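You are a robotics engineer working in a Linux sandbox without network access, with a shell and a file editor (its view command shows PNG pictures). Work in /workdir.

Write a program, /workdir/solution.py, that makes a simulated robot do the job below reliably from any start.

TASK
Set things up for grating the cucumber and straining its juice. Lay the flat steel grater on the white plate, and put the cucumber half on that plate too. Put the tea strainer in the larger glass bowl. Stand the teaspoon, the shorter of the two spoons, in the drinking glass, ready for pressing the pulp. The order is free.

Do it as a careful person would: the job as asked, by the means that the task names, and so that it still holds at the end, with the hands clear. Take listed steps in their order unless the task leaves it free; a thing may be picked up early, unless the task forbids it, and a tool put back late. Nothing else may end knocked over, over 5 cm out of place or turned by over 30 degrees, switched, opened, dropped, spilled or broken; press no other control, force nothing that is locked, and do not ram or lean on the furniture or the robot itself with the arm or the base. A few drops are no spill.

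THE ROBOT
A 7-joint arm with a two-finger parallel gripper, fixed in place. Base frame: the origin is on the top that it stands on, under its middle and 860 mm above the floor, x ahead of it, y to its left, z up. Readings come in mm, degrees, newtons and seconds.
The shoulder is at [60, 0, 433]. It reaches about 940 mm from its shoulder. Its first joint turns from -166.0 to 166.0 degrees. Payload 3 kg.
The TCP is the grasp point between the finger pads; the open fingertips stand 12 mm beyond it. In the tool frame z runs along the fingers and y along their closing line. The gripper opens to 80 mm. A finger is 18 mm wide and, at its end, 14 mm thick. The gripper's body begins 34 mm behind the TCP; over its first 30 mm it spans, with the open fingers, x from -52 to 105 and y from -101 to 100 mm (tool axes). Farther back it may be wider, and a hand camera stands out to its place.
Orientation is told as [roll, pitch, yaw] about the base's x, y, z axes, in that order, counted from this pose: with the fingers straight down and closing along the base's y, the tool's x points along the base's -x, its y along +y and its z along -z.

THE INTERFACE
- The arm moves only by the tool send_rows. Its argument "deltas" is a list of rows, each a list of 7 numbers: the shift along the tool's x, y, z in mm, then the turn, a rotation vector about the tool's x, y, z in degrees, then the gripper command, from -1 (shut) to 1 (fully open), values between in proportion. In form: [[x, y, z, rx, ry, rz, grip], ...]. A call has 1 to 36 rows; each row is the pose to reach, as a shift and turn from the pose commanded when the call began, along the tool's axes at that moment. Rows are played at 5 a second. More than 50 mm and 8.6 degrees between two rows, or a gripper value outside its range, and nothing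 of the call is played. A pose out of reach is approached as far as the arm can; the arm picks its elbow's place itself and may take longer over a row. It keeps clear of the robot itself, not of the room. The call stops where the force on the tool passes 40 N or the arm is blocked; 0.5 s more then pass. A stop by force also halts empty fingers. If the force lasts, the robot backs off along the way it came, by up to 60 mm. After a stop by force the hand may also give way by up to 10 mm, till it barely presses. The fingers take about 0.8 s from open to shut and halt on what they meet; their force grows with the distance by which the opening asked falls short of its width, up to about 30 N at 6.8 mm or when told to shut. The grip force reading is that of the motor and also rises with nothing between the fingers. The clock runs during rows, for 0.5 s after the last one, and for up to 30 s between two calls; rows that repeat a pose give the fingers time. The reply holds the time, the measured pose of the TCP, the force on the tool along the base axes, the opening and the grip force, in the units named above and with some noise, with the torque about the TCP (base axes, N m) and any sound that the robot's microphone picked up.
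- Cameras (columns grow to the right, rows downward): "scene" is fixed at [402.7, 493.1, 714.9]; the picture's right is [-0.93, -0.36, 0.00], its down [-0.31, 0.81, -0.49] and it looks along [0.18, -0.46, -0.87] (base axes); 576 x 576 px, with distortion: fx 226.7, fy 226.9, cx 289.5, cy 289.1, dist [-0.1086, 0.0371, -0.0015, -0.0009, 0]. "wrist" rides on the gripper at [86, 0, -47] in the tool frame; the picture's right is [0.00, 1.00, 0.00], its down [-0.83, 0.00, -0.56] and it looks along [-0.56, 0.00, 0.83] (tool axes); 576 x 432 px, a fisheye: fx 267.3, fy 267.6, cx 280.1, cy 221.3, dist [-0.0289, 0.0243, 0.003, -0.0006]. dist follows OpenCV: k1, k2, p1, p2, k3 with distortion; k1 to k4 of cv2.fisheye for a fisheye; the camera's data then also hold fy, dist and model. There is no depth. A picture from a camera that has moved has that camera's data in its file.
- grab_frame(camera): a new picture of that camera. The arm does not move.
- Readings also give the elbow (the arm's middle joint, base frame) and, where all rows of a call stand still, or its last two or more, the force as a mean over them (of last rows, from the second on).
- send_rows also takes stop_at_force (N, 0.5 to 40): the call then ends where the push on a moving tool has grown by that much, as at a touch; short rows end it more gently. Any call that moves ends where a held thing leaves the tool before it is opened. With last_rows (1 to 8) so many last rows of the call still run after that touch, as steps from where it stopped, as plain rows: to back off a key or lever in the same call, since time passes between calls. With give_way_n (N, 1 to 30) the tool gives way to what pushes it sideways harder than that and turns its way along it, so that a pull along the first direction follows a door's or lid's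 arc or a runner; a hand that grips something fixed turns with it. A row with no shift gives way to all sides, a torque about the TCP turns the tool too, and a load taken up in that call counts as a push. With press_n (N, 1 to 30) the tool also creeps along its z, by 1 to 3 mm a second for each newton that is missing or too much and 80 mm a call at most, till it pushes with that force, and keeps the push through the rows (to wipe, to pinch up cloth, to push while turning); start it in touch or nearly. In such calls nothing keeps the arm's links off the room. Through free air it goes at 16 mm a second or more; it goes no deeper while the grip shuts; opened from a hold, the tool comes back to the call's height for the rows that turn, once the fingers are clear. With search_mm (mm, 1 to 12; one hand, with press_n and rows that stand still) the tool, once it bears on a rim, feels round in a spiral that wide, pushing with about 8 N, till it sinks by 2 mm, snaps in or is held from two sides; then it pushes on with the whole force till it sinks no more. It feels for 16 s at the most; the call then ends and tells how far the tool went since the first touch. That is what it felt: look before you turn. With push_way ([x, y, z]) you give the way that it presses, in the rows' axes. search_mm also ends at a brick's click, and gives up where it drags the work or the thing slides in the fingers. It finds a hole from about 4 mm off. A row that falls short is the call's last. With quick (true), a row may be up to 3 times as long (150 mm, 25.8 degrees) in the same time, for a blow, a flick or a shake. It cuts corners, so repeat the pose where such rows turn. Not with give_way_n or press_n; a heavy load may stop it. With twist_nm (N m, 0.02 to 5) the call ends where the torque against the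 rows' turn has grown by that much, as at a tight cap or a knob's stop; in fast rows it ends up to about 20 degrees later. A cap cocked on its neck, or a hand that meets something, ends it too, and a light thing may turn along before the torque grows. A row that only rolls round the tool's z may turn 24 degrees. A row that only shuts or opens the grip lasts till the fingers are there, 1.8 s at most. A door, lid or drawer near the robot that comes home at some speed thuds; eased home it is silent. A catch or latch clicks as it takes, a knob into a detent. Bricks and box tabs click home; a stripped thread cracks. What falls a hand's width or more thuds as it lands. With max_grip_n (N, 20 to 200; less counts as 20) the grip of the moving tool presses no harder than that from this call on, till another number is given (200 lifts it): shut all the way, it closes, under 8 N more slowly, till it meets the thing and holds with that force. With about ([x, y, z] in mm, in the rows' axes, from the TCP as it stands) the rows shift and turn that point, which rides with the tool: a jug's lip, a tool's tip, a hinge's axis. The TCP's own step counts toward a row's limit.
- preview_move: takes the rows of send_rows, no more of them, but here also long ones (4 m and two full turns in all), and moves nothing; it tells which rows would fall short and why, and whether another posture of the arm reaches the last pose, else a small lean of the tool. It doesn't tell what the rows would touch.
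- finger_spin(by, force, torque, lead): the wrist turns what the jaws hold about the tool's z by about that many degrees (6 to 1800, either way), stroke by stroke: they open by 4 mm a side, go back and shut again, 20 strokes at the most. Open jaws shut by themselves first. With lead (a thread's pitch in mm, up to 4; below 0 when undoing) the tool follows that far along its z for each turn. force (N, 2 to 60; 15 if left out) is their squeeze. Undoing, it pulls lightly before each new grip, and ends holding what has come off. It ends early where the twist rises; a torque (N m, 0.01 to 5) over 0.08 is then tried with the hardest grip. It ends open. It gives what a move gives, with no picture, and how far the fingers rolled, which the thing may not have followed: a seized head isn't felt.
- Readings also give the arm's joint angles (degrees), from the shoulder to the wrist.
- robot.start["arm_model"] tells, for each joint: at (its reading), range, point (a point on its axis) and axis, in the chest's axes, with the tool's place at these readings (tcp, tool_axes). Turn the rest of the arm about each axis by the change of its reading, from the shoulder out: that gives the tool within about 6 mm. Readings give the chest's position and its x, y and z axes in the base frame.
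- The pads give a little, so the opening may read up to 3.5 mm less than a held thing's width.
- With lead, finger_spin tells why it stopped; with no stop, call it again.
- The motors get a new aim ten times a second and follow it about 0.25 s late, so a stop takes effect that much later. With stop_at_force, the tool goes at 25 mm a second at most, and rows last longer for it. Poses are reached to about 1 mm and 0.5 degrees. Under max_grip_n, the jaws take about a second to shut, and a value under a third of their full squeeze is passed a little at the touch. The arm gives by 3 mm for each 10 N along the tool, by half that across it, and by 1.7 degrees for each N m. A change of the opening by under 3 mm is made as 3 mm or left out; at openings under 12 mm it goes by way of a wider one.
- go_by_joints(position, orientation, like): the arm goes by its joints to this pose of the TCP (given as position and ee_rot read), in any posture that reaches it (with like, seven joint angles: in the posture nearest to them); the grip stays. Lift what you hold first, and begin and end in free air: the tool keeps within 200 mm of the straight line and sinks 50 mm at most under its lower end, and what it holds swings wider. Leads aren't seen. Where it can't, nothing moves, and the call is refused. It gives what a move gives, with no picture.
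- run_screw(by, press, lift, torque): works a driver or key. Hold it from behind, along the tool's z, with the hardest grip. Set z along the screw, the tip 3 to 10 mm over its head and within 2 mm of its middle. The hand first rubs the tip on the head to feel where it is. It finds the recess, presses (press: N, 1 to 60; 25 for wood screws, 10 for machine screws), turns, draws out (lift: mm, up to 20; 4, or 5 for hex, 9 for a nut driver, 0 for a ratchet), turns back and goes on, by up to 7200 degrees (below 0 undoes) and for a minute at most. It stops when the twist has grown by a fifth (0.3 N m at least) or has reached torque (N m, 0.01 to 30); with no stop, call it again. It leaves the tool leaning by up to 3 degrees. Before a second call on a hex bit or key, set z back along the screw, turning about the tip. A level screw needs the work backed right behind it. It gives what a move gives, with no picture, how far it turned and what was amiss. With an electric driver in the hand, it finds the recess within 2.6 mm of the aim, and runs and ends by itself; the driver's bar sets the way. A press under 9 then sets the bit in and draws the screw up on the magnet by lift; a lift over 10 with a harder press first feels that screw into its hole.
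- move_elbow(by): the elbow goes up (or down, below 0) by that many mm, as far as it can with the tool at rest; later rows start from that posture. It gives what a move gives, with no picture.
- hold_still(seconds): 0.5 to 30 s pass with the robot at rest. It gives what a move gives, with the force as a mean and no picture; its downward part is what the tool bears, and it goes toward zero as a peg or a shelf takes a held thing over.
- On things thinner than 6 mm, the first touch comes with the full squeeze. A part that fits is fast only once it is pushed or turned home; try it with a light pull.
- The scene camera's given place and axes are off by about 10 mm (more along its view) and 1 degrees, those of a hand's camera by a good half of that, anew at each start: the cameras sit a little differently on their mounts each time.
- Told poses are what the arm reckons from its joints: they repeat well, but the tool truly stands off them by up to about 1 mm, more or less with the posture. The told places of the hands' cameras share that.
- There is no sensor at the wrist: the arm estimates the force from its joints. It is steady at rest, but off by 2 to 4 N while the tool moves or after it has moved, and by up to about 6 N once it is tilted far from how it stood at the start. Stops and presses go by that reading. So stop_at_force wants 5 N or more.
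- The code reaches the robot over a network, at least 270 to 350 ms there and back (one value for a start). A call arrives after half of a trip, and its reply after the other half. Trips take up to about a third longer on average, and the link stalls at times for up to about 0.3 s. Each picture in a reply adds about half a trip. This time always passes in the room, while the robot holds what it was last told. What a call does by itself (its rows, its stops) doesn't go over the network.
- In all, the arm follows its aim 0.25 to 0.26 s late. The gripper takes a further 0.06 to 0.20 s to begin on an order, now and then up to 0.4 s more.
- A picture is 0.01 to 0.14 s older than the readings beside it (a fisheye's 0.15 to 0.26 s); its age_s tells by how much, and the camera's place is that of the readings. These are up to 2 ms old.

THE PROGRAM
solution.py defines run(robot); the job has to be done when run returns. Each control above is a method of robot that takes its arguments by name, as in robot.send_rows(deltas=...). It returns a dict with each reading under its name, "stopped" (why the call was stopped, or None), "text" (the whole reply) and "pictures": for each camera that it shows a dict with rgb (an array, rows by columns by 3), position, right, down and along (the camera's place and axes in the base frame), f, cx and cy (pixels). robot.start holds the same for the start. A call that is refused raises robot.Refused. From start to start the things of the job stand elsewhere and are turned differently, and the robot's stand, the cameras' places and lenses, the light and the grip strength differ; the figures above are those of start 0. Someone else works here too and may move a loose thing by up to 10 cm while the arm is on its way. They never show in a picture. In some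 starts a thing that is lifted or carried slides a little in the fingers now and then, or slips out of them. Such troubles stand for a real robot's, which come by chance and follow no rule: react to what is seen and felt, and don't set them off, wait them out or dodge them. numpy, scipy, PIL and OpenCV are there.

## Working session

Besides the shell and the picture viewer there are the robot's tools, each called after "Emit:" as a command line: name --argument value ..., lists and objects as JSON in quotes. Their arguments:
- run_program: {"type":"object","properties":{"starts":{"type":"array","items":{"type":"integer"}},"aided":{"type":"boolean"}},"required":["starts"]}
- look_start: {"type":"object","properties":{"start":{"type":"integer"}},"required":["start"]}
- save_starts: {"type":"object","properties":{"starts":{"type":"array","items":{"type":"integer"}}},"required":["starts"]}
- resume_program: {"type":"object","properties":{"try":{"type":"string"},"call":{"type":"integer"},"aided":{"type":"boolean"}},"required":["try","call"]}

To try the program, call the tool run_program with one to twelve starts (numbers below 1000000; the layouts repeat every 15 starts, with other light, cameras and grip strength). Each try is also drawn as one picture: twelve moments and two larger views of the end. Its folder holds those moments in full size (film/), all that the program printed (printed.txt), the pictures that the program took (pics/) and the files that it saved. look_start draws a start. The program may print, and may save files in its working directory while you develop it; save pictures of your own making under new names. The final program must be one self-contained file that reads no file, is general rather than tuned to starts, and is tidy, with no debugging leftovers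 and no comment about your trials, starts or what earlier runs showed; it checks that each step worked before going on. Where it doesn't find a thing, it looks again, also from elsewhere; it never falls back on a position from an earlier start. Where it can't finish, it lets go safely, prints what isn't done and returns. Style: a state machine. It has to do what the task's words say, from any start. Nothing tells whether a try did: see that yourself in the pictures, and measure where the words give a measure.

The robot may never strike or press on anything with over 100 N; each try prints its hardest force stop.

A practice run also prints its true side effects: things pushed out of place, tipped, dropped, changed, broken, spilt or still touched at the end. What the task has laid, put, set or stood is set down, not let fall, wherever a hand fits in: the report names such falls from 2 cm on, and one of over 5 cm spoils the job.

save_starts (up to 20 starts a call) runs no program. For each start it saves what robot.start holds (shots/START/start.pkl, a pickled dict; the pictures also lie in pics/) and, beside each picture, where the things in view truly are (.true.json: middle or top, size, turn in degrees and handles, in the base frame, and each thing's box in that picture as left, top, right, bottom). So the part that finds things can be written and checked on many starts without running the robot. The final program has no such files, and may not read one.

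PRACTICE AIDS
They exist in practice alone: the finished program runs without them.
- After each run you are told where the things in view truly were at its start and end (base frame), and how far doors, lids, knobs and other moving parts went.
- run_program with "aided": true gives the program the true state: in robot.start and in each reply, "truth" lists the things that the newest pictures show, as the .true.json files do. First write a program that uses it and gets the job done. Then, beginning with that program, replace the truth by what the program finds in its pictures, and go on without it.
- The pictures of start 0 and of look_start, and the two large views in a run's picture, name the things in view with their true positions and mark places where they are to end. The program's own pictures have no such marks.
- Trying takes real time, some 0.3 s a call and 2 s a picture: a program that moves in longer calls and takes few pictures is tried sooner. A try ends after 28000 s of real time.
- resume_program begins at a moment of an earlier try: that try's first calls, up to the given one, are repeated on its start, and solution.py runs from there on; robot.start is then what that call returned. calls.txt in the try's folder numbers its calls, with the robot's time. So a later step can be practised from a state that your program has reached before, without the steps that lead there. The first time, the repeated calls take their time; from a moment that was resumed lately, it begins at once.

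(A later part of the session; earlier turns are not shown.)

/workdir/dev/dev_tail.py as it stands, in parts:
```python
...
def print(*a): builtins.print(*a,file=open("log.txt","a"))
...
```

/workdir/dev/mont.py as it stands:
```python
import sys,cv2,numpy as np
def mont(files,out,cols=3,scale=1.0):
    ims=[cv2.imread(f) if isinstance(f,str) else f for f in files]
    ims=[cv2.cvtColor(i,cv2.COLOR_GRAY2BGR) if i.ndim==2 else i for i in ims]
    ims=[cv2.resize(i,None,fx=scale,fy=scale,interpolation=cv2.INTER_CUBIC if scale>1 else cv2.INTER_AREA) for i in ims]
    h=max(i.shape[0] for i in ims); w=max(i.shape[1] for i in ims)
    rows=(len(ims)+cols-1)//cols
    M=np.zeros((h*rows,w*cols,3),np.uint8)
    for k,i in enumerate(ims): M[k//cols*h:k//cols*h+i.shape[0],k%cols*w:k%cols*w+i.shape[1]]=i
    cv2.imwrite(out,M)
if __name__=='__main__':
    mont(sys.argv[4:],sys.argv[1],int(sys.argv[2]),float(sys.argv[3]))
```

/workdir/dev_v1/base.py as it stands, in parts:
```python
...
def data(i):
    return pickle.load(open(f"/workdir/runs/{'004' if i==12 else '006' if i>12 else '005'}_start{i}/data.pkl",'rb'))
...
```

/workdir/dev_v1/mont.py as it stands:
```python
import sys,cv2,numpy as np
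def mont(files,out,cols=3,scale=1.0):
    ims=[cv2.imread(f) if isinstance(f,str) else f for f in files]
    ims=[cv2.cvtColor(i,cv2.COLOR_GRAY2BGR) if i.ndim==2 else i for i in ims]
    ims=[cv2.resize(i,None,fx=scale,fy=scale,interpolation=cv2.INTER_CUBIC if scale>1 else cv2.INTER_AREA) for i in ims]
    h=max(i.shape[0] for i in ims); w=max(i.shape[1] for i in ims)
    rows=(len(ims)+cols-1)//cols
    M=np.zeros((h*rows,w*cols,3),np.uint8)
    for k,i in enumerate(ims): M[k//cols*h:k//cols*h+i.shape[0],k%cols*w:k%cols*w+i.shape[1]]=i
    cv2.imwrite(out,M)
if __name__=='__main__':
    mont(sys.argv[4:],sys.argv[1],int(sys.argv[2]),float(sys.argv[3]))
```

```bash
cd /workdir/dev && cat t13.py rec.py t8.py; ls ../runs; cat ../runs/010_start12/log.txt | head -120
```

```text
from rec import *
TH=all_things(); ims=[]
def inhand(th,held,v):
    x,z,p=combinations(range(-24,25,2),(-3,0,3),range(-40,41,2))
    pinch=frame([0,0,6]); c=v.tool@pinch@frame(np.c_[x,0*x,z],0,p)@np.linalg.inv(pinch)@held
    sc=th.outline.scores(c,[v]); pen=sc*(1-0.004*abs(x)-0.01*abs(z)-0.004*abs(p)); k=pen.argmax()
    near=(abs(x)<=4)&(abs(p)<=4)
    return c[k],sc[k],sc[near].max(),(x[k],z[k],p[k])
for run in sys.argv[1:]:
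  r=load(run)
  for e in r['rec']:
    if e['what']!='held' or e['name']=='cucumber half': continue
    v=view(r,e['pic']); th=TH[e['name']]; W=v.tool@e['held']
    P,s,sn,d=inhand(th,e['held'],v)
    t=[t for t in r['pics'][e['pic']]['truth'] if t['name']==e['name']][0]
    tilt=lambda W:np.degrees(np.arccos(W[2,2]))
    print(run,e['name'],e['pic'],'near %.2f best %.2f'%(sn,s),np.array(d),'tilt pred %.0f fit %.0f true %d'%(tilt(W),tilt(P),t['tilt']))
import pickle,cv2,numpy as np,sys
sys.path.insert(0,'/workdir/dev')
import sol
from sol import *
def load(run):
    r=pickle.load(open(f'/workdir/runs/{run}/rec.pkl','rb'))
    return r
def rgb(r,i): return cv2.imdecode(r['pics'][i]['pic']['rgb'],1)
def view(r,i,**k):
    p=r['pics'][i]; pic=dict(p['pic']); pic['rgb']=rgb(r,i)
    return View(pic,p['pose'],p['width'],r['mount'],**k)
def sheet(ims,out,cols=3,scale=1.0):
    ims=[cv2.resize(i,None,fx=scale,fy=scale,interpolation=cv2.INTER_AREA if scale<1 else cv2.INTER_CUBIC) for i in ims]
    h=max(i.shape[0] for i in ims); w=max(i.shape[1] for i in ims)
    rows=-(-len(ims)//cols); S=np.zeros((rows*h,cols*w,3),np.uint8)
    for k,i in enumerate(ims): S[k//cols*h:k//cols*h+i.shape[0],k%cols*w:k%cols*w+i.shape[1]]=i
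    cv2.imwrite(out,S[...,::-1])
if __name__=='__main__':
    r=load(sys.argv[1]); ims=[]
    for i in sys.argv[2:]:
        im=rgb(r,int(i)).copy(); cv2.putText(im,i,(5,20),0,0.7,(255,0,0),2); ims.append(im)
    sheet(ims,'/tmp/s.png',3)
from sol import *
import base,time,pickle,sys
MT=pickle.load(open('mt2.pkl','rb'))
NAMES={'spoon':'tablespoon','large glass bowl':'large bowl','tumbler':'drinking glass','small glass bowl':'small bowl','dip dish':'dish','rose water bottle':'bottle'}
def tpose(t): return frame([*t['centre'][:2],0],t['yaw']+(90 if t['name']=='grater' else 0))
class R: pass
def setup(i,views=False):
    D=base.data(i); r=R(); r.start=D['start']; P=Program(r); S=P.scene; S.mount,S.table=MT[i]
    S.overview=[View(s['pic'],s['pose'],s['width'],S.mount) for s in D['shots'] if s['tag']=='survey'][:None if views else 1]
    for s in ([D['start']]+D['shots'])[::-1]:
        for t in s['truth']:
            n=NAMES.get(t['name'],t['name'])
            if n in S.things: S.things[n].pose=tpose(t)
    return P
def desc(P,cost,move,grip):
    held=np.linalg.inv(move.pose)@P.thing.pose; g=np.linalg.inv(held); pl=P.placing(held,grip,move.posture,P.places())
    z=g[:3,2]; W=pl.pose@held
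    return W,f"{P.job.thing[:6]} x{grip.point[0]:.0f} y{grip.yaw:.0f} a{np.degrees(np.arctan2(z[0],-z[2])):.0f} b{np.degrees(np.arcsin(z[1])):.0f} cam{'+' if g[0,0]>0 else '-'} c{move.cost:.1f}+{pl.cost:.1f} t{np.degrees(np.arccos(-pl.pose[2,2])):.0f}"
def job(P,j):
    P.job=j; P.thing,P.target=P.scene.things[j.thing],P.scene.things[j.target]; out=[]
    for k in range(3):
        P.parking=False; b=P.plan()
        if b[0]>AWKWARD:
            P.parking=True; c=P.plan()
            if c[0]<b[0]: b=c
            else: P.parking=False
        if b[1] is None: out.append(j.thing+' NONE'); break
        W,d=desc(P,*b); out.append(('PARK ' if P.parking else '')+d); P.thing.pose=W
        if not P.parking: break
    return ' > '.join(out)
if __name__=='__main__':
  for i in map(int,sys.argv[1:]):
    P=setup(i,True); t0=time.time()
    print(i,' | '.join(job(P,j) for j in P.jobs),round(time.time()-t0),flush=True)
002_start1
003_start4
004_start12
005_start0
005_start1
005_start10
005_start11
005_start2
005_start3
005_start4
005_start5
005_start6
005_start7
005_start8
005_start9
006_start13
006_start14
007_start0
008_start0
009_start4
010_start0
010_start1
010_start10
010_start12
010_start2
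010_start3
010_start4
010_start5
010_start6
010_start7
010_start8
010_start9
== ORIENT  call 0 t 0 real 0
   table [[1.0, 0.0, 0.0, 460.0], [0.0, 1.0, 0.0, 185.0], [0.0, 0.0, 1.0, 0.0], [0.0, 0.0, 0.0, 1.0]] 1.5
== SURVEY  call 11 t 20 real 19
== CHOOSE  call 32 t 52 real 175
    grater ([667.1, -132.3], 'true [667.0, -131.0, 2.0] yaw -131.0 tilt 0 z[-1.0, 5.0] err 1.3')
    cucumber half ([427.0, -135.6], 'true [429.0, -136.0, 19.0] yaw 160.0 tilt 3 z[-3.0, 42.0] err 2.0')
    tea strainer ([212.9, -26.3], 'true [215.0, -26.0, 24.0] yaw 68.0 tilt 0 z[0.0, 47.0] err 2.1')
    teaspoon ([849.2, -50.1], 'true [850.0, -52.0, 7.0] yaw -95.0 tilt 0 z[0.0, 14.0] err 2.1')
    tablespoon ([858.4, 160.1], 'true [859.0, 160.0, 9.0] yaw 93.0 tilt 0 z[0.0, 18.0] err 0.6')
    plate ([472.2, 207.8], 'true [476.0, 208.0, 11.0] yaw 13.0 tilt 0 z[0.0, 22.0] err 3.8')
    large bowl ([270.0, 445.4], 'true [271.0, 445.0, 35.0] yaw -10.0 tilt 0 z[0.0, 69.0] err 1.1')
    drinking glass ([847.2, 369.6], 'true [846.0, 368.0, 46.0] yaw -34.0 tilt 0 z[0.0, 92.0] err 2.0')
    small bowl ([222.5, 140.1], 'true [224.0, 140.0, 24.0] yaw 0.0 tilt 0 z[0.0, 49.0] err 1.5')
    dish ([964.2, 382.3], 'true [964.0, 380.0, 15.0] yaw 0.0 tilt 0 z[0.0, 30.0] err 2.3')
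    bottle ([419.4, 490.0], 'true [424.0, 500.0, 74.0] yaw 8.0 tilt 0 z[0.0, 148.0] err 11.0')
== LOCATE grater call 32 t 52 real 175
   find plate [474.5, 207.0, 0.0] 0.0 score 0.91 true [476.0, 208.0, 11.0] yaw 13.0 tilt 0 z[0.0, 22.0] err 1.8 pic 15
   find grater [667.2, -131.6, 0.0] -42.5 score 0.69 true [667.0, -131.0, 2.0] yaw -131.0 tilt 0 z[-1.0, 5.0] err 0.6 pic 17
== APPROACH grater call 41 t 90 real 199
   plan 1.7 parking False [32.0, 0.0, 2.5] 66 0.0 a0 b-0 cam- [-15.9, 47.5, 2.3, 100.7, -3.2, 31.9, 30.9]
   track grater [669.1, -133.4, 0.0] -42.4 score 0.4 true [667.0, -131.0, 2.0] yaw -131.0 tilt 0 z[-1.0, 5.0] err 3.2 pic 18
   rival grater [669.0, -133.2, 0.0] -42.3 score 0.4 true [667.0, -131.0, 2.0] yaw -131.0 tilt 0 z[-1.0, 5.0] err 3.0 pic 18
== GRASP grater call 43 t 95 real 205
   down off [0.4, 0.3, 1.0] F [0.4, 1.3, 2.7] w 79.9 gf 0.1 None
   shut off [0.2, -0.1, 1.1] F [-0.3, 1.1, 2.4] w 64.3 gf 31.4 None
   held w 64.3 pred [669.3, -133.6, 86.3] -42.4 tilt 0.0 true [666.0, -132.0, 86.0] yaw -131.0 tilt 0 z[83.0, 89.0] err 3.7 pic 19
== CARRY grater call 50 t 108 real 211
   held w 64.3 pred [430.4, 183.1, 89.4] -0.3 tilt 4.1 true [427.0, 182.0, 89.0] yaw -89.0 tilt 4 z[78.0, 101.0] err 3.6 pic 20
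   track plate [474.9, 207.2, 0.0] 0.0 score 0.61 true [476.0, 208.0, 11.0] yaw 13.0 tilt 0 z[0.0, 22.0] err 1.4 pic 20
   rival plate [475.0, 207.5, 0.0] 0.0 score 0.61 true [476.0, 208.0, 11.0] yaw 13.0 tilt 0 z[0.0, 22.0] err 1.1 pic 20
== PLACE grater call 52 t 111 real 214
   down off [0.0, -0.1, -0.0] F [0.1, 0.8, -1.2] w 64.3 gf 32.2 None
   held w 64.3 pred [431.1, 183.0, 19.4] 0.3 tilt 4.1 true [428.0, 183.0, 20.0] yaw -89.0 tilt 4 z[7.0, 32.0] err 3.1 pic 21
   track plate [475.7, 206.4, 0.0] 0.0 score 0.53 true [476.0, 208.0, 11.0] yaw 13.0 tilt 0 z[0.0, 22.0] err 1.6 pic 21
   rival plate [475.6, 206.4, 0.0] 0.0 score 0.53 true [476.0, 208.0, 11.0] yaw 13.0 tilt 0 z[0.0, 22.0] err 1.6 pic 21
== CHECK grater call 57 t 122 real 222
   check [430.9, 183.0, 17.4] true [428.0, 183.0, 19.0] yaw -89.0 tilt 5 z[5.0, 33.0] err 3.1 target [474.9, 207.2, 0.0] pic 24
== CHOOSE grater call 65 t 133 real 229
== LOCATE cucumber half call 65 t 133 real 229
   find plate [474.1, 207.2, 0.0] 0.0 score 0.91 true [476.0, 208.0, 11.0] yaw 13.0 tilt 0 z[0.0, 22.0] err 2.0 pic 26
   find cucumber half [427.1, -133.0, 0.0] 158.6 score 0.99 true [429.0, -136.0, 19.0] yaw 160.0 tilt 3 z[-3.0, 42.0] err 3.5 pic 28
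== APPROACH cucumber half call 74 t 148 real 241
   plan 0.9 parking False [3.0, 0.0, 21.0] 40 0.0 a-0 b0 cam+ [-22.4, 22.8, 0.9, 154.4, -6.8, 2.9, 6.6]
   track cucumber half [435.1, -135.9, 0.0] 157.8 score 0.96 true [429.0, -136.0, 19.0] yaw 160.0 tilt 3 z[-3.0, 42.0] err 6.2 pic 29
   rival cucumber half [433.1, -140.8, 0.0] 161.7 score 0.97 true [429.0, -136.0, 19.0] yaw 160.0 tilt 3 z[-3.0, 42.0] err 6.3 pic 29
== GRASP cucumber half call 76 t 152 real 243
   down off [0.2, 0.2, 0.0] F [0.5, 0.4, 0.3] w 64.1 gf 0.2 None
   shut off [0.3, 0.2, 0.1] F [0.6, 0.7, 0.6] w 36.2 gf 31.0 None
   held w 36.0 pred [434.4, -135.9, 104.1] 157.8 tilt 0.1 true [430.0, -133.0, 104.0] yaw 159.0 tilt 4 z[81.0, 127.0] err 5.3 pic 30
== CARRY cucumber half call 83 t 165 real 250
   held w 36.0 pred [464.6, 260.7, 97.7] 130.1 tilt 0.2 true [461.0, 265.0, 98.0] yaw 132.0 tilt 4 z[74.0, 121.0] err 5.7 pic 31
   track plate [474.4, 205.8, 0.0] 0.0 score 0.58 true [476.0, 208.0, 11.0] yaw 13.0 tilt 0 z[0.0, 22.0] err 2.7 pic 31
   rival plate [474.2, 206.0, 0.0] 0.0 score 0.59 true [476.0, 208.0, 11.0] yaw 13.0 tilt 0 z[0.0, 22.0] err 2.7 pic 31
== PLACE cucumber half call 85 t 168 real 254
   down off [-0.4, -0.1, -0.5] F [0.2, 0.7, -0.8] w 35.8 gf 30.4 None
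   held w 35.8 pred [464.6, 258.9, 27.0] 130.1 tilt 0.2 true [461.0, 263.0, 27.0] yaw 132.0 tilt 4 z[4.0, 51.0] err 5.5 pic 32
   track plate [479.9, 202.3, 0.0] 0.0 score 0.34 true [476.0, 208.0, 11.0] yaw 13.0 tilt 0 z[0.0, 22.0] err 6.9 pic 32
   rival plate [475.7, 207.8, 0.0] 0.0 score 0.37 true [476.0, 208.0, 11.0] yaw 13.0 tilt 0 z[0.0, 22.0] err 0.4 pic 32
== CHECK cucumber half call 90 t 180 real 263
   check [464.7, 258.8, 8.0] true [460.0, 263.0, 25.0] yaw 131.0 tilt 4 z[2.0, 48.0] err 6.2 target [474.4, 205.8, 0.0] pic 35
== CHOOSE cucumber half call 97 t 190 real 271
== LOCATE tea strainer call 97 t 190 real 271
   find large bowl [270.9, 443.4, 0.0] 0.0 score 0.49 true [271.0, 445.0, 35.0] yaw -10.0 tilt 0 z[0.0, 69.0] err 1.6 pic 37
   find tea strainer [216.1, -26.7, 0.0] 68.0 score 0.68 true [215.0, -26.0, 24.0] yaw 68.0 tilt 0 z[0.0, 47.0] err 1.3 pic 39
== APPROACH tea strainer call 107 t 204 real 283
   plan 5.9 parking True [44.3, 0.0, 36.5] 70 -35 a-25 b17 cam- [65.1, 15.1, -42.4, 170.5, 8.8, 28.2, -20.9]
   track tea strainer [216.3, -26.3, 0.0] 68.4 score 0.81 true [215.0, -26.0, 24.0] yaw 68.0 tilt 0 z[0.0, 47.0] err 1.3 pic 40
   rival tea strainer [216.3, -26.1, 0.0] 68.3 score 0.81 true [215.0, -26.0, 24.0] yaw 68.0 tilt 0 z[0.0, 47.0] err 1.3 pic 40
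== GRASP tea strainer call 110 t 215 real 293
   (truth: tea strainer moved [215.0, -26.0, 24.0] -> [271.0, -49.0, 24.0] tilt 3 tcp [251.5, 27.6, 121.4] )
   down off [0.3, -0.1, -0.1] F [-1.1, -0.2, 1.7] w 79.9 gf 0.1 None
   shut off [-0.0, 0.2, -0.2] F [-1.0, -0.5, 0.3] w 0.0 gf 21.9 None
GRASP: the fingers missed the tea strainer
== RECOVER tea strainer call 115 t 226 real 301
== CHOOSE tea strainer call 117 t 235 real 359
== LOCATE tea strainer call 117 t 235 real 359
   find large bowl [270.7, 445.2, 0.0] 0.0 score 0.48 true [271.0, 445.0, 35.0] yaw -10.0 tilt 0 z[0.0, 69.0] err 0.3 pic 42
   find tea strainer [272.4, -50.7, 0.0] 56.6 score 0.75 true [271.0, -49.0, 24.0] yaw 56.0 tilt 3 z[-2.0, 49.0] err 2.2 pic 44
   find tea strainer [272.3, -50.4, 0.0] 55.4 score 0.51 true [271.0, -49.0, 24.0] yaw 56.0 tilt 3 z[-2.0, 49.0] err 1.9 pic 46
== APPROACH tea strainer call 132 t 293 real 2492
   plan 4.9 parking False [-10.0, 0.0, 21.6] 17 0.0 a15 b4 cam- [2.1, 15.4, -12.7, 167.6, 105.8, 19.4, -171.1]
   track tea strainer [272.7, -49.0, 0.0] 56.4 score 0.69 true [271.0, -49.0, 24.0] yaw 56.0 tilt 3 z[-2.0, 49.0] err 1.7 pic 47
   rival tea strainer [272.8, -49.1, 0.0] 56.3 score 0.69 true [271.0, -49.0, 24.0] yaw 56.0 tilt 3 z[-2.0, 49.0] err 1.8 pic 47
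== GRASP tea strainer call 135 t 305 real 2503
   down off [0.1, -0.1, 0.2] F [-0.1, 1.5, -0.3] w 35.6 gf 0.1 None
   shut off [0.1, 0.0, 0.2] F [0.0, 1.5, -0.6] w 17.1 gf 31.8 None
   held w 17.3 pred [268.9, -60.2, 109.0] 56.4 tilt 0.0 true [268.0, -61.0, 109.0] yaw 56.0 tilt 1 z[84.0, 133.0] err 1.2 pic 48
== CARRY tea strainer call 142 t 320 real 2512
   held w 17.3 pred [250.7, 410.8, 151.9] 60.0 tilt 32.9 true [250.0, 409.0, 152.0] yaw 59.0 tilt 33 z[81.0, 223.0] err 1.9 pic 49
   track large bowl [271.5, 444.0, 0.0] 0.0 score 0.35 true [271.0, 445.0, 35.0] yaw -10.0 tilt 0 z[0.0, 69.0] err 1.1 pic 49
   rival large bowl [271.5, 444.0, 0.0] 0.0 score 0.35 true [271.0, 445.0, 35.0] yaw -10.0 tilt 0 z[0.0, 69.0] err 1.1 pic 49
== PLACE tea strainer call 144 t 326 real 2517
   down off [-0.1, 0.1, 0.6] F [0.3, 1.6, 2.5] w 17.3 gf 32.1 None
   held w 17.3 pred [251.1, 409.0, 57.4] 60.0 tilt 33.0 true [250.0, 408.0, 58.0] yaw 59.0 tilt 33 z[-13.0, 129.0] err 1.5 pic 50
   track large bowl [270.6, 442.8, 0.0] 0.0 score 0.22 true [271.0, 445.0, 35.0] yaw -10.0 tilt 1 z[-1.0, 71.0] err 2.3 pic 50
   rival large bowl [270.6, 442.8, 0.0] 0.0 score 0.22 true [271.0, 445.0, 35.0] yaw -10.0 tilt 1 z[-1.0, 71.0] err 2.3 pic 50
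== CHECK tea strainer call 149 t 340 real 2527
   check [244.6, 397.7, 37.3] true [253.0, 410.0, 57.0] yaw 60.0 tilt 33 z[-14.0, 128.0] err 2.1 target [271.5, 444.0, 0.0] pic 53
== CHOOSE tea strainer call 158 t 356 real 2537
== LOCATE teaspoon call 158 t 356 real 2537
   (truth: cotton pad moved [1072.0, 390.0, 1.0] -> [1004.0, 504.0, 1.0] tilt None tcp [656.6, 217.7, 160.1] )
   (truth: cotton pad moved [1004.0, 504.0, 1.0] -> [1072.0, 390.0, 1.0] tilt None tcp [656.6, 217.7, 160.1] )
   (truth: cotton pad moved [1072.0, 390.0, 1.0] -> [1004.0, 504.0, 1.0] tilt None tcp [823.1, 321.8, 159.4] )
   (truth: cotton pad moved [1004.0, 504.0, 1.0] -> [1072.0, 390.0, 1.0] tilt None tcp [823.1, 321.8, 159.4] )
   (truth: cotton pad moved [1072.0, 390.0, 1.0] -> [1004.0, 504.0, 1.0] tilt None tcp [823.1, 321.8, 159.4] )
   (truth: cotton pad moved [1004.0, 504.0, 1.0] -> [1072.0, 390.0, 1.0] tilt None tcp [823.1, 321.8, 159.4] )
   (truth: cotton pad moved [1072.0, 390.0, 1.0] -> [1004.0, 504.0, 1.0] tilt None tcp [816.2, 363.8, 168.3] )
   (truth: cotton pad moved [1004.0, 504.0, 1.0] -> [1072.0, 390.0, 1.0] tilt None tcp [816.2, 363.8, 168.3] )
   find drinking glass [845.5, 367.2, 0.0] 0.0 score 0.84 true [846.0, 368.0, 46.0] yaw -34.0 tilt 0 z[0.0, 92.0] err 1.0 pic 55
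   find teaspoon [849.2, -51.8, 0.0] -95.1 score 0.71 true [850.0, -52.0, 7.0] yaw -95.0 tilt 0 z[0.0, 14.0] err 0.9 pic 57
== APPROACH teaspoon call 169 t 380 real 2553
   plan 7.5 parking False [-27.0, 0.0, 6.1] 7 0.0 a15 b8 cam+ [1.6, 69.4, -0.0, 58.6, -21.5, 47.9, -68.3]
   track teaspoon [850.2, -51.8, 0.0] -94.5 score 0.55 true [850.0, -52.0, 7.0] yaw -95.0 tilt 0 z[0.0, 14.0] err 0.3 pic 58
   rival teaspoon [850.0, -52.1, 0.0] -94.8 score 0.56 true [850.0, -52.0, 7.0] yaw -95.0 tilt 0 z[0.0, 14.0] err 0.1 pic 58
== GRASP teaspoon call 171 t 387 real 2559
   down off [-0.1, -0.7, 2.4] F [-0.1, -0.8, 3.4] w 24.1 gf 0.0 None
   shut off [-0.7, 0.1, 1.1] F [0.0, 0.1, 1.4] w 6.3 gf 32.3 None
   held w 6.3 pred [845.5, -40.3, 90.9] -94.5 tilt 0.0 true [844.0, -41.0, 91.0] yaw -96.0 tilt 1 z[83.0, 98.0] err 1.6 pic 59
== CARRY teaspoon call 178 t 402 real 2569
   (truth: cotton pad moved [1072.0, 390.0, 1.0] -> [1004.0, 504.0, 1.0] tilt None tcp [845.6, -13.2, 100.5] )
```

View /workdir/start0/pics/000_scene.png

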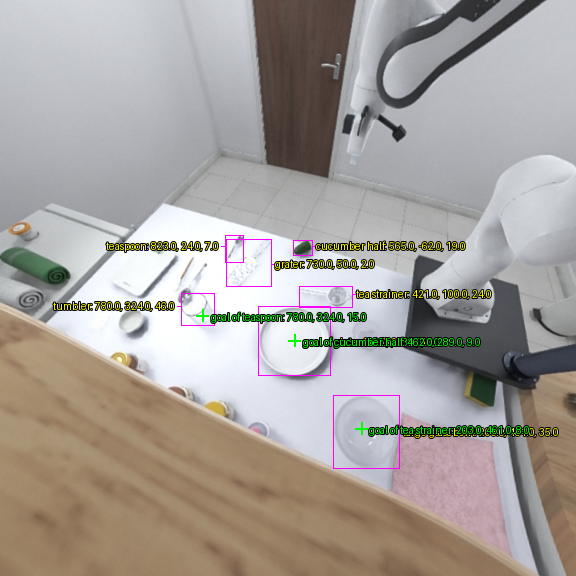

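```bash
cd /workdir/dev && tail -n 22 ../runs/010_start12/log.txt | grep -v cotton; python rec.py 010_start12 59 60 61 62 63 64; python - <<'E'
import base,numpy as np
D=base.data(10)
last=None
for s in D['shots']:
    for t in s['truth']:
        if t['name']=='tumbler':
            if last is None or abs(np.array(last)-t['centre']).max()>3: print(s['tag'],t['centre'],np.round(s['pose'][:3,3]))
            last=t['centre']
for s in D['shots']: print(s['tag'],np.round(s['pose'][:3,3]),[t['centre'] for t in s['truth'] if t['name']=='tumbler'])
E
```

```text
   track drinking glass [843.8, 367.5, 0.0] 0.0 score 0.03 true [846.0, 368.0, 46.0] yaw -34.0 tilt 0 z[0.0, 92.0] err 2.2 pic 63
   rival drinking glass [924.4, 372.5, 0.0] 0.0 score 0.13 true [846.0, 368.0, 46.0] yaw -34.0 tilt 0 z[0.0, 92.0] err 78.6 pic 63
   (truth: teaspoon moved [850.0, 379.0, 85.0] -> [853.0, 379.0, 67.0] tilt 54 tcp [846.3, 374.5, 113.7] )
== CHECK teaspoon call 193 t 439 real 2597
   check [854.1, 384.1, 84.4] true [853.0, 379.0, 67.0] yaw -129.0 tilt 54 z[7.0, 128.0] err 2.5 target [844.9, 368.0, 0.0] pic 66
== CHOOSE teaspoon call 200 t 454 real 2606
== FINISH teaspoon call 200 t 454 real 2606
Done: lay the grater on the plate
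Done: put the cucumber half on the plate
Done: put the tea strainer in the larger bowl
Done: stand the teaspoon in the glass
ring [413.0, -343.0, 46.0] [   1. -335.  320.]
teaspoon [424.0, -294.0, 46.0] [ 342. -346.   99.]
ring [   1. -335.  320.] [[413.0, -343.0, 46.0]]
ring [ 338. -195.  320.] [[413.0, -343.0, 46.0]]
ring [354. 170. 319.] [[413.0, -343.0, 46.0]]
ring [ 31. 338. 320.] [[413.0, -343.0, 46.0]]
scene [ 31. 338. 320.] [[413.0, -343.0, 46.0]]
survey [  5. 292. 254.] [[413.0, -343.0, 46.0]]
survey [  36. -385.  256.] [[413.0, -343.0, 46.0]]
survey [ 339. -401.  254.] [[413.0, -343.0, 46.0]]
survey [ 424. -363.  254.] [[413.0, -343.0, 46.0]]
survey [ 385. -112.  254.] [[413.0, -343.0, 46.0]]
survey [435. 272. 254.] [[413.0, -343.0, 46.0]]
survey [266. 224. 254.] [[413.0, -343.0, 46.0]]
large glass bowl [533. 215. 184.] [[413.0, -343.0, 46.0]]
large glass bowl [556. 157. 198.] [[413.0, -343.0, 46.0]]
plate [332. -56. 194.] [[413.0, -343.0, 46.0]]
plate [ 358. -118.  171.] [[413.0, -343.0, 46.0]]
plate [312.  75. 144.] [[413.0, -343.0, 46.0]]
tumbler [ 413. -405.  194.] [[413.0, -343.0, 46.0]]
tumbler [ 410. -343.  210.] [[413.0, -343.0, 46.0]]
teaspoon [ 342. -346.   99.] [[424.0, -294.0, 46.0]]
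teaspoon [ 281. -352.  117.] [[424.0, -294.0, 46.0]]
teaspoon [ 244. -391.  102.] [[424.0, -294.0, 46.0]]
grater [ -85. -503.  134.] [[424.0, -294.0, 46.0]]
grater [ -72. -526.  132.] [[424.0, -294.0, 46.0]]
grater [ -15. -506.  143.] [[424.0, -294.0, 46.0]]
cucumber half [ -82. -290.  114.] [[424.0, -294.0, 46.0]]
cucumber half [-143. -276.  102.] [[424.0, -294.0, 46.0]]
tea strainer [109. 326. 139.] [[424.0, -294.0, 46.0]]
tea strainer [ 53. 352. 124.] [[424.0, -294.0, 46.0]]
fingers [ 198. -215.   58.] [[424.0, -294.0, 46.0]]
fingers [ 198. -215.   58.] [[424.0, -294.0, 46.0]]
fingers [ 198. -215.   58.] [[424.0, -294.0, 46.0]]
fingers [ 198. -215.   58.] [[424.0, -294.0, 46.0]]
```

View /tmp/s.png

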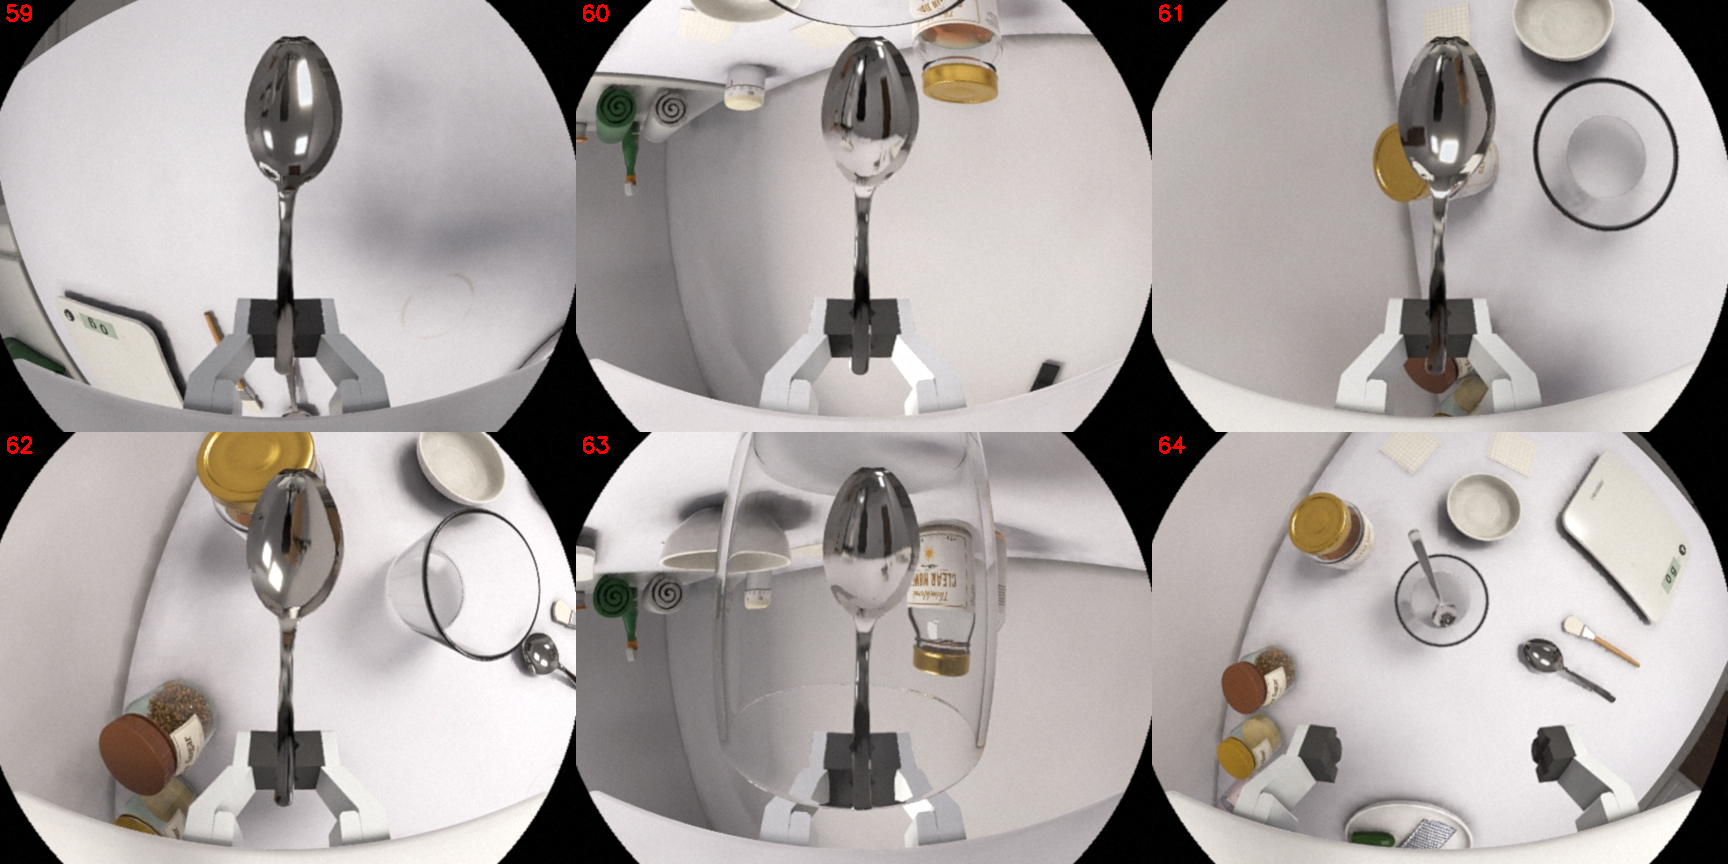

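```bash
cd /workdir/dev && grep -v cotton ../runs/010_start8/log.txt | cut -c1-260 | sed -n '/LOCATE teaspoon/,$p' | head -90; cat ../runs/010_start8/calls.txt | tail -n 60 | cut -c1-260
```

```text
== LOCATE teaspoon call 153 t 376 real 2528
   find drinking glass [819.6, 435.1, 0.0] 0.0 score 0.86 true [820.0, 437.0, 46.0] yaw 33.0 tilt 0 z[0.0, 92.0] err 2.0 pic 56
   find teaspoon [849.4, 195.9, 0.0] 175.6 score 0.52 true [851.0, 197.0, 7.0] yaw 176.0 tilt 0 z[0.0, 14.0] err 1.9 pic 58
== APPROACH teaspoon call 163 t 393 real 2540
   plan 4.2 parking True [-17.0, 0.0, 8.1] 7 0.0 a-30 b0 cam- [17.3, 67.0, -5.4, 72.2, -22.6, 13.7, -138.4]
   track teaspoon [850.4, 197.7, 0.0] 176.5 score 0.79 true [851.0, 197.0, 7.0] yaw 176.0 tilt 0 z[0.0, 14.0] err 0.9 pic 59
   rival teaspoon [850.6, 197.6, 0.0] 176.4 score 0.79 true [851.0, 197.0, 7.0] yaw 176.0 tilt 0 z[0.0, 14.0] err 0.7 pic 59
== GRASP teaspoon call 166 t 405 real 2549
   down off [0.1, 0.2, 0.8] F [-1.5, 0.1, 1.8] w 23.8 gf 0.2 None
   shut off [0.4, 0.4, 0.8] F [-0.2, 1.0, 2.4] w 6.1 gf 39.4 None
   !! send_rows call 172 stopped in row 4: the held thing left the tool; the commanded pose is now the measured one [855.9, 197.2, 55.5] w 0.0
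GRASP: the teaspoon slipped out
== RECOVER teaspoon call 172 t 419 real 2557
== CHOOSE teaspoon call 174 t 423 real 2559
== LOCATE teaspoon call 174 t 423 real 2559
   find drinking glass [820.0, 437.8, 0.0] 0.0 score 0.85 true [820.0, 437.0, 46.0] yaw 33.0 tilt 0 z[0.0, 92.0] err 0.8 pic 61
   find teaspoon [849.4, 198.9, 0.0] 176.7 score 0.58 true [849.0, 198.0, 7.0] yaw 176.0 tilt 5 z[-1.0, 15.0] err 1.0 pic 63
== APPROACH teaspoon call 184 t 438 real 2571
   plan 3.7 parking True [-17.0, 0.0, 8.1] 7 0.0 a-30 b-0 cam- [18.6, 67.2, -6.7, 72.3, -18.3, 13.0, -142.3]
   track teaspoon [848.8, 199.0, 0.0] 176.2 score 0.85 true [849.0, 198.0, 7.0] yaw 176.0 tilt 5 z[-1.0, 15.0] err 1.0 pic 64
   rival teaspoon [848.7, 199.0, 0.0] 176.1 score 0.85 true [849.0, 198.0, 7.0] yaw 176.0 tilt 5 z[-1.0, 15.0] err 1.0 pic 64
== GRASP teaspoon call 186 t 444 real 2576
   !! send_rows call 190 stopped in row 2: the force on the tool passed its limit at 40 N (the readings are from after the stop); the commanded pose is now the measured one [864.8, 197.9, 15.2] w 23.6
   down off [-1.0, 0.1, 1.0] F [0.3, 1.3, 0.8] w 23.6 gf 0.1 stopped in row 2: the force on the tool passed its limit at 40 N (the readings are from after the stop); the commanded pose is now the measured one
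   shut off [-0.9, -0.0, 1.0] F [0.4, -0.3, 0.3] w 6.1 gf 40.1 None
   held w 6.1 pred [827.1, 200.2, 91.0] 176.3 tilt 0.1 true [828.0, 200.0, 91.0] yaw 177.0 tilt 4 z[83.0, 99.0] err 0.9 pic 65
== CARRY teaspoon call 193 t 459 real 2585
   held w 6.1 pred [599.8, 59.6, 82.5] 30.3 tilt 0.0 true [599.0, 60.0, 82.0] yaw 30.0 tilt 4 z[74.0, 91.0] err 0.9 pic 66
== PLACE teaspoon call 196 t 466 real 2592
   down off [0.0, -0.2, -0.1] F [-0.8, -0.1, -0.4] w 6.1 gf 39.8 None
   held w 6.1 pred [600.0, 59.7, 7.4] 29.8 tilt 0.0 true [599.0, 60.0, 7.0] yaw 30.0 tilt 4 z[-1.0, 16.0] err 1.1 pic 67
== CHOOSE teaspoon call 201 t 479 real 2600
== LOCATE teaspoon call 201 t 479 real 2600
   find drinking glass [819.7, 436.3, 0.0] 0.0 score 0.86 true [820.0, 437.0, 46.0] yaw 33.0 tilt 0 z[0.0, 92.0] err 0.7 pic 69
   find teaspoon [599.5, 59.6, 0.0] 29.8 score 0.7 true [599.0, 59.0, 7.0] yaw 30.0 tilt 5 z[-1.0, 15.0] err 0.8 pic 71
== APPROACH teaspoon call 211 t 498 real 2617
   plan 4.8 parking False [-38.0, 0.0, 4.3] 7 0.0 a15 b-0 cam+ [-14.4, 34.8, 10.1, 139.1, -28.8, -6.4, -187.6]
   track teaspoon [597.9, 59.1, 0.0] 30.1 score 0.63 true [599.0, 59.0, 7.0] yaw 30.0 tilt 5 z[-1.0, 15.0] err 1.1 pic 72
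   rival teaspoon [597.7, 59.0, 0.0] 30.0 score 0.63 true [599.0, 59.0, 7.0] yaw 30.0 tilt 5 z[-1.0, 15.0] err 1.3 pic 72
== GRASP teaspoon call 213 t 504 real 2623
   down off [-0.1, 0.3, 0.9] F [-1.2, -0.6, 3.4] w 24.0 gf 0.0 None
   shut off [0.2, 0.1, 0.9] F [1.3, 1.3, 2.1] w 7.2 gf 40.1 None
   held w 7.2 pred [588.3, 53.4, 91.0] 30.1 tilt 0.0 true [590.0, 54.0, 91.0] yaw 30.0 tilt 5 z[82.0, 99.0] err 1.8 pic 73
== CARRY teaspoon call 220 t 518 real 2632
   held w 7.0 pred [816.6, 446.4, 190.9] -61.6 tilt 85.3 true [817.0, 446.0, 189.0] yaw -61.0 tilt 86 z[117.0, 260.0] err 0.6 pic 74
   track drinking glass [819.7, 436.3, 0.0] 0.0 score 0.0 true [820.0, 437.0, 46.0] yaw 33.0 tilt 0 z[0.0, 92.0] err 0.7 pic 74
   rival drinking glass [761.5, 541.8, 0.0] 0.0 score 0.24 true [820.0, 437.0, 46.0] yaw 33.0 tilt 0 z[0.0, 92.0] err 120.0 pic 74
   find drinking glass [818.9, 438.3, 0.0] 0.0 score 0.87 true [820.0, 437.0, 46.0] yaw 33.0 tilt 0 z[0.0, 92.0] err 1.7 pic 76
move refused: it found no way there; nothing moved
CARRY: no way back to the drinking glass
== RECOVER teaspoon call 229 t 534 real 2648
   find drinking glass [820.3, 437.9, 0.0] 0.0 score 0.88 true [820.0, 437.0, 46.0] yaw 33.0 tilt 0 z[0.0, 92.0] err 0.9 pic 78
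== CARRY teaspoon call 235 t 550 real 2660
move refused: it found no way there; nothing moved
CARRY: the teaspoon did not get to its place
== RECOVER teaspoon call 236 t 550 real 2661
   find drinking glass [819.9, 437.8, 0.0] 0.0 score 0.88 true [820.0, 437.0, 46.0] yaw 33.0 tilt 0 z[0.0, 92.0] err 0.8 pic 80
== CARRY teaspoon call 242 t 566 real 2674
move refused: it found no way there; nothing moved
CARRY: the teaspoon did not get to its place
== RECOVER teaspoon call 243 t 566 real 2675
   find drinking glass [819.6, 438.1, 0.0] 0.0 score 0.89 true [820.0, 437.0, 46.0] yaw 33.0 tilt 0 z[0.0, 92.0] err 1.1 pic 82
== CARRY teaspoon call 249 t 581 real 2688
move refused: it found no way there; nothing moved
CARRY: the teaspoon did not get to its place
== RECOVER teaspoon call 250 t 581 real 2689
   find drinking glass [818.9, 438.3, 0.0] 0.0 score 0.89 true [820.0, 437.0, 46.0] yaw 33.0 tilt 0 z[0.0, 92.0] err 1.7 pic 84
== CARRY teaspoon call 256 t 597 real 2702
move refused: it found no way there; nothing moved
CARRY: the teaspoon did not get to its place
== RECOVER teaspoon call 257 t 597 real 2703
== CARRY teaspoon call 258 t 604 real 2707
   held w 7.0 pred [599.5, 60.2, 82.9] -0.0 tilt 0.1 true [598.0, 60.0, 76.0] yaw 1.0 tilt 14 z[53.0, 99.0] err 1.5 pic 85
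== PLACE teaspoon call 261 t 610 real 2714
   down off [0.1, 0.4, -0.0] F [-0.3, 0.3, 1.7] w 7.0 gf 40.6 None
   held w 7.0 pred [600.1, 60.4, 7.6] -0.0 tilt 0.2 true [599.0, 60.0, 8.0] yaw 1.0 tilt 8 z[-2.0, 19.0] err 1.2 pic 86
== CHOOSE teaspoon call 266 t 624 real 2723
== FINISH teaspoon call 266 t 624 real 2723
Done: lay the grater on the plate
Done: put the cucumber half on the plate
Done: put the tea strainer in the larger bowl
Not done: stand the teaspoon in the glass
202 481.7 s send_rows
203 483.9 s go_by_joints
204 487.1 s go_by_joints
205 487.6 s grab_frame
206 489.9 s go_by_joints
207 490.5 s grab_frame
208 494.2 s go_by_joints
209 494.7 s grab_frame
210 497.9 s go_by_joints
211 498.4 s grab_frame
212 503.7 s go_by_joints
213 504.2 s grab_frame
214 506.9 s send_rows
215 508.2 s send_rows
216 512.5 s send_rows
217 513.9 s send_rows
218 515.8 s send_rows
219 518.4 s send_rows
220 519.0 s grab_frame
221 523.7 s go_by_joints
222 525.3 s go_by_joints
223 525.9 s grab_frame
224 529.7 s go_by_joints
225 531.3 s go_by_joints
226 531.8 s grab_frame
227 534.5 s go_by_joints
228 535.0 s grab_frame
229 542.0 s send_rows
230 545.4 s go_by_joints
231 547.0 s go_by_joints
232 547.5 s grab_frame
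233 550.0 s go_by_joints
234 550.5 s grab_frame
235 557.5 s send_rows
236 560.8 s go_by_joints
237 562.4 s go_by_joints
238 563.0 s grab_frame
239 565.5 s go_by_joints
240 566.0 s grab_frame
241 573.2 s send_rows
242 576.6 s go_by_joints
243 578.4 s go_by_joints
244 579.0 s grab_frame
245 581.3 s go_by_joints
246 581.8 s grab_frame
247 588.9 s send_rows
248 592.2 s go_by_joints
249 593.8 s go_by_joints
250 594.3 s grab_frame
251 596.8 s go_by_joints
252 597.4 s grab_frame
253 604.2 s send_rows
254 606.5 s go_by_joints
255 610.2 s go_by_joints
256 610.8 s grab_frame
257 612.3 s send_rows
258 616.4 s send_rows
259 616.9 s grab_frame
260 619.0 s send_rows
261 623.5 s send_rows
```

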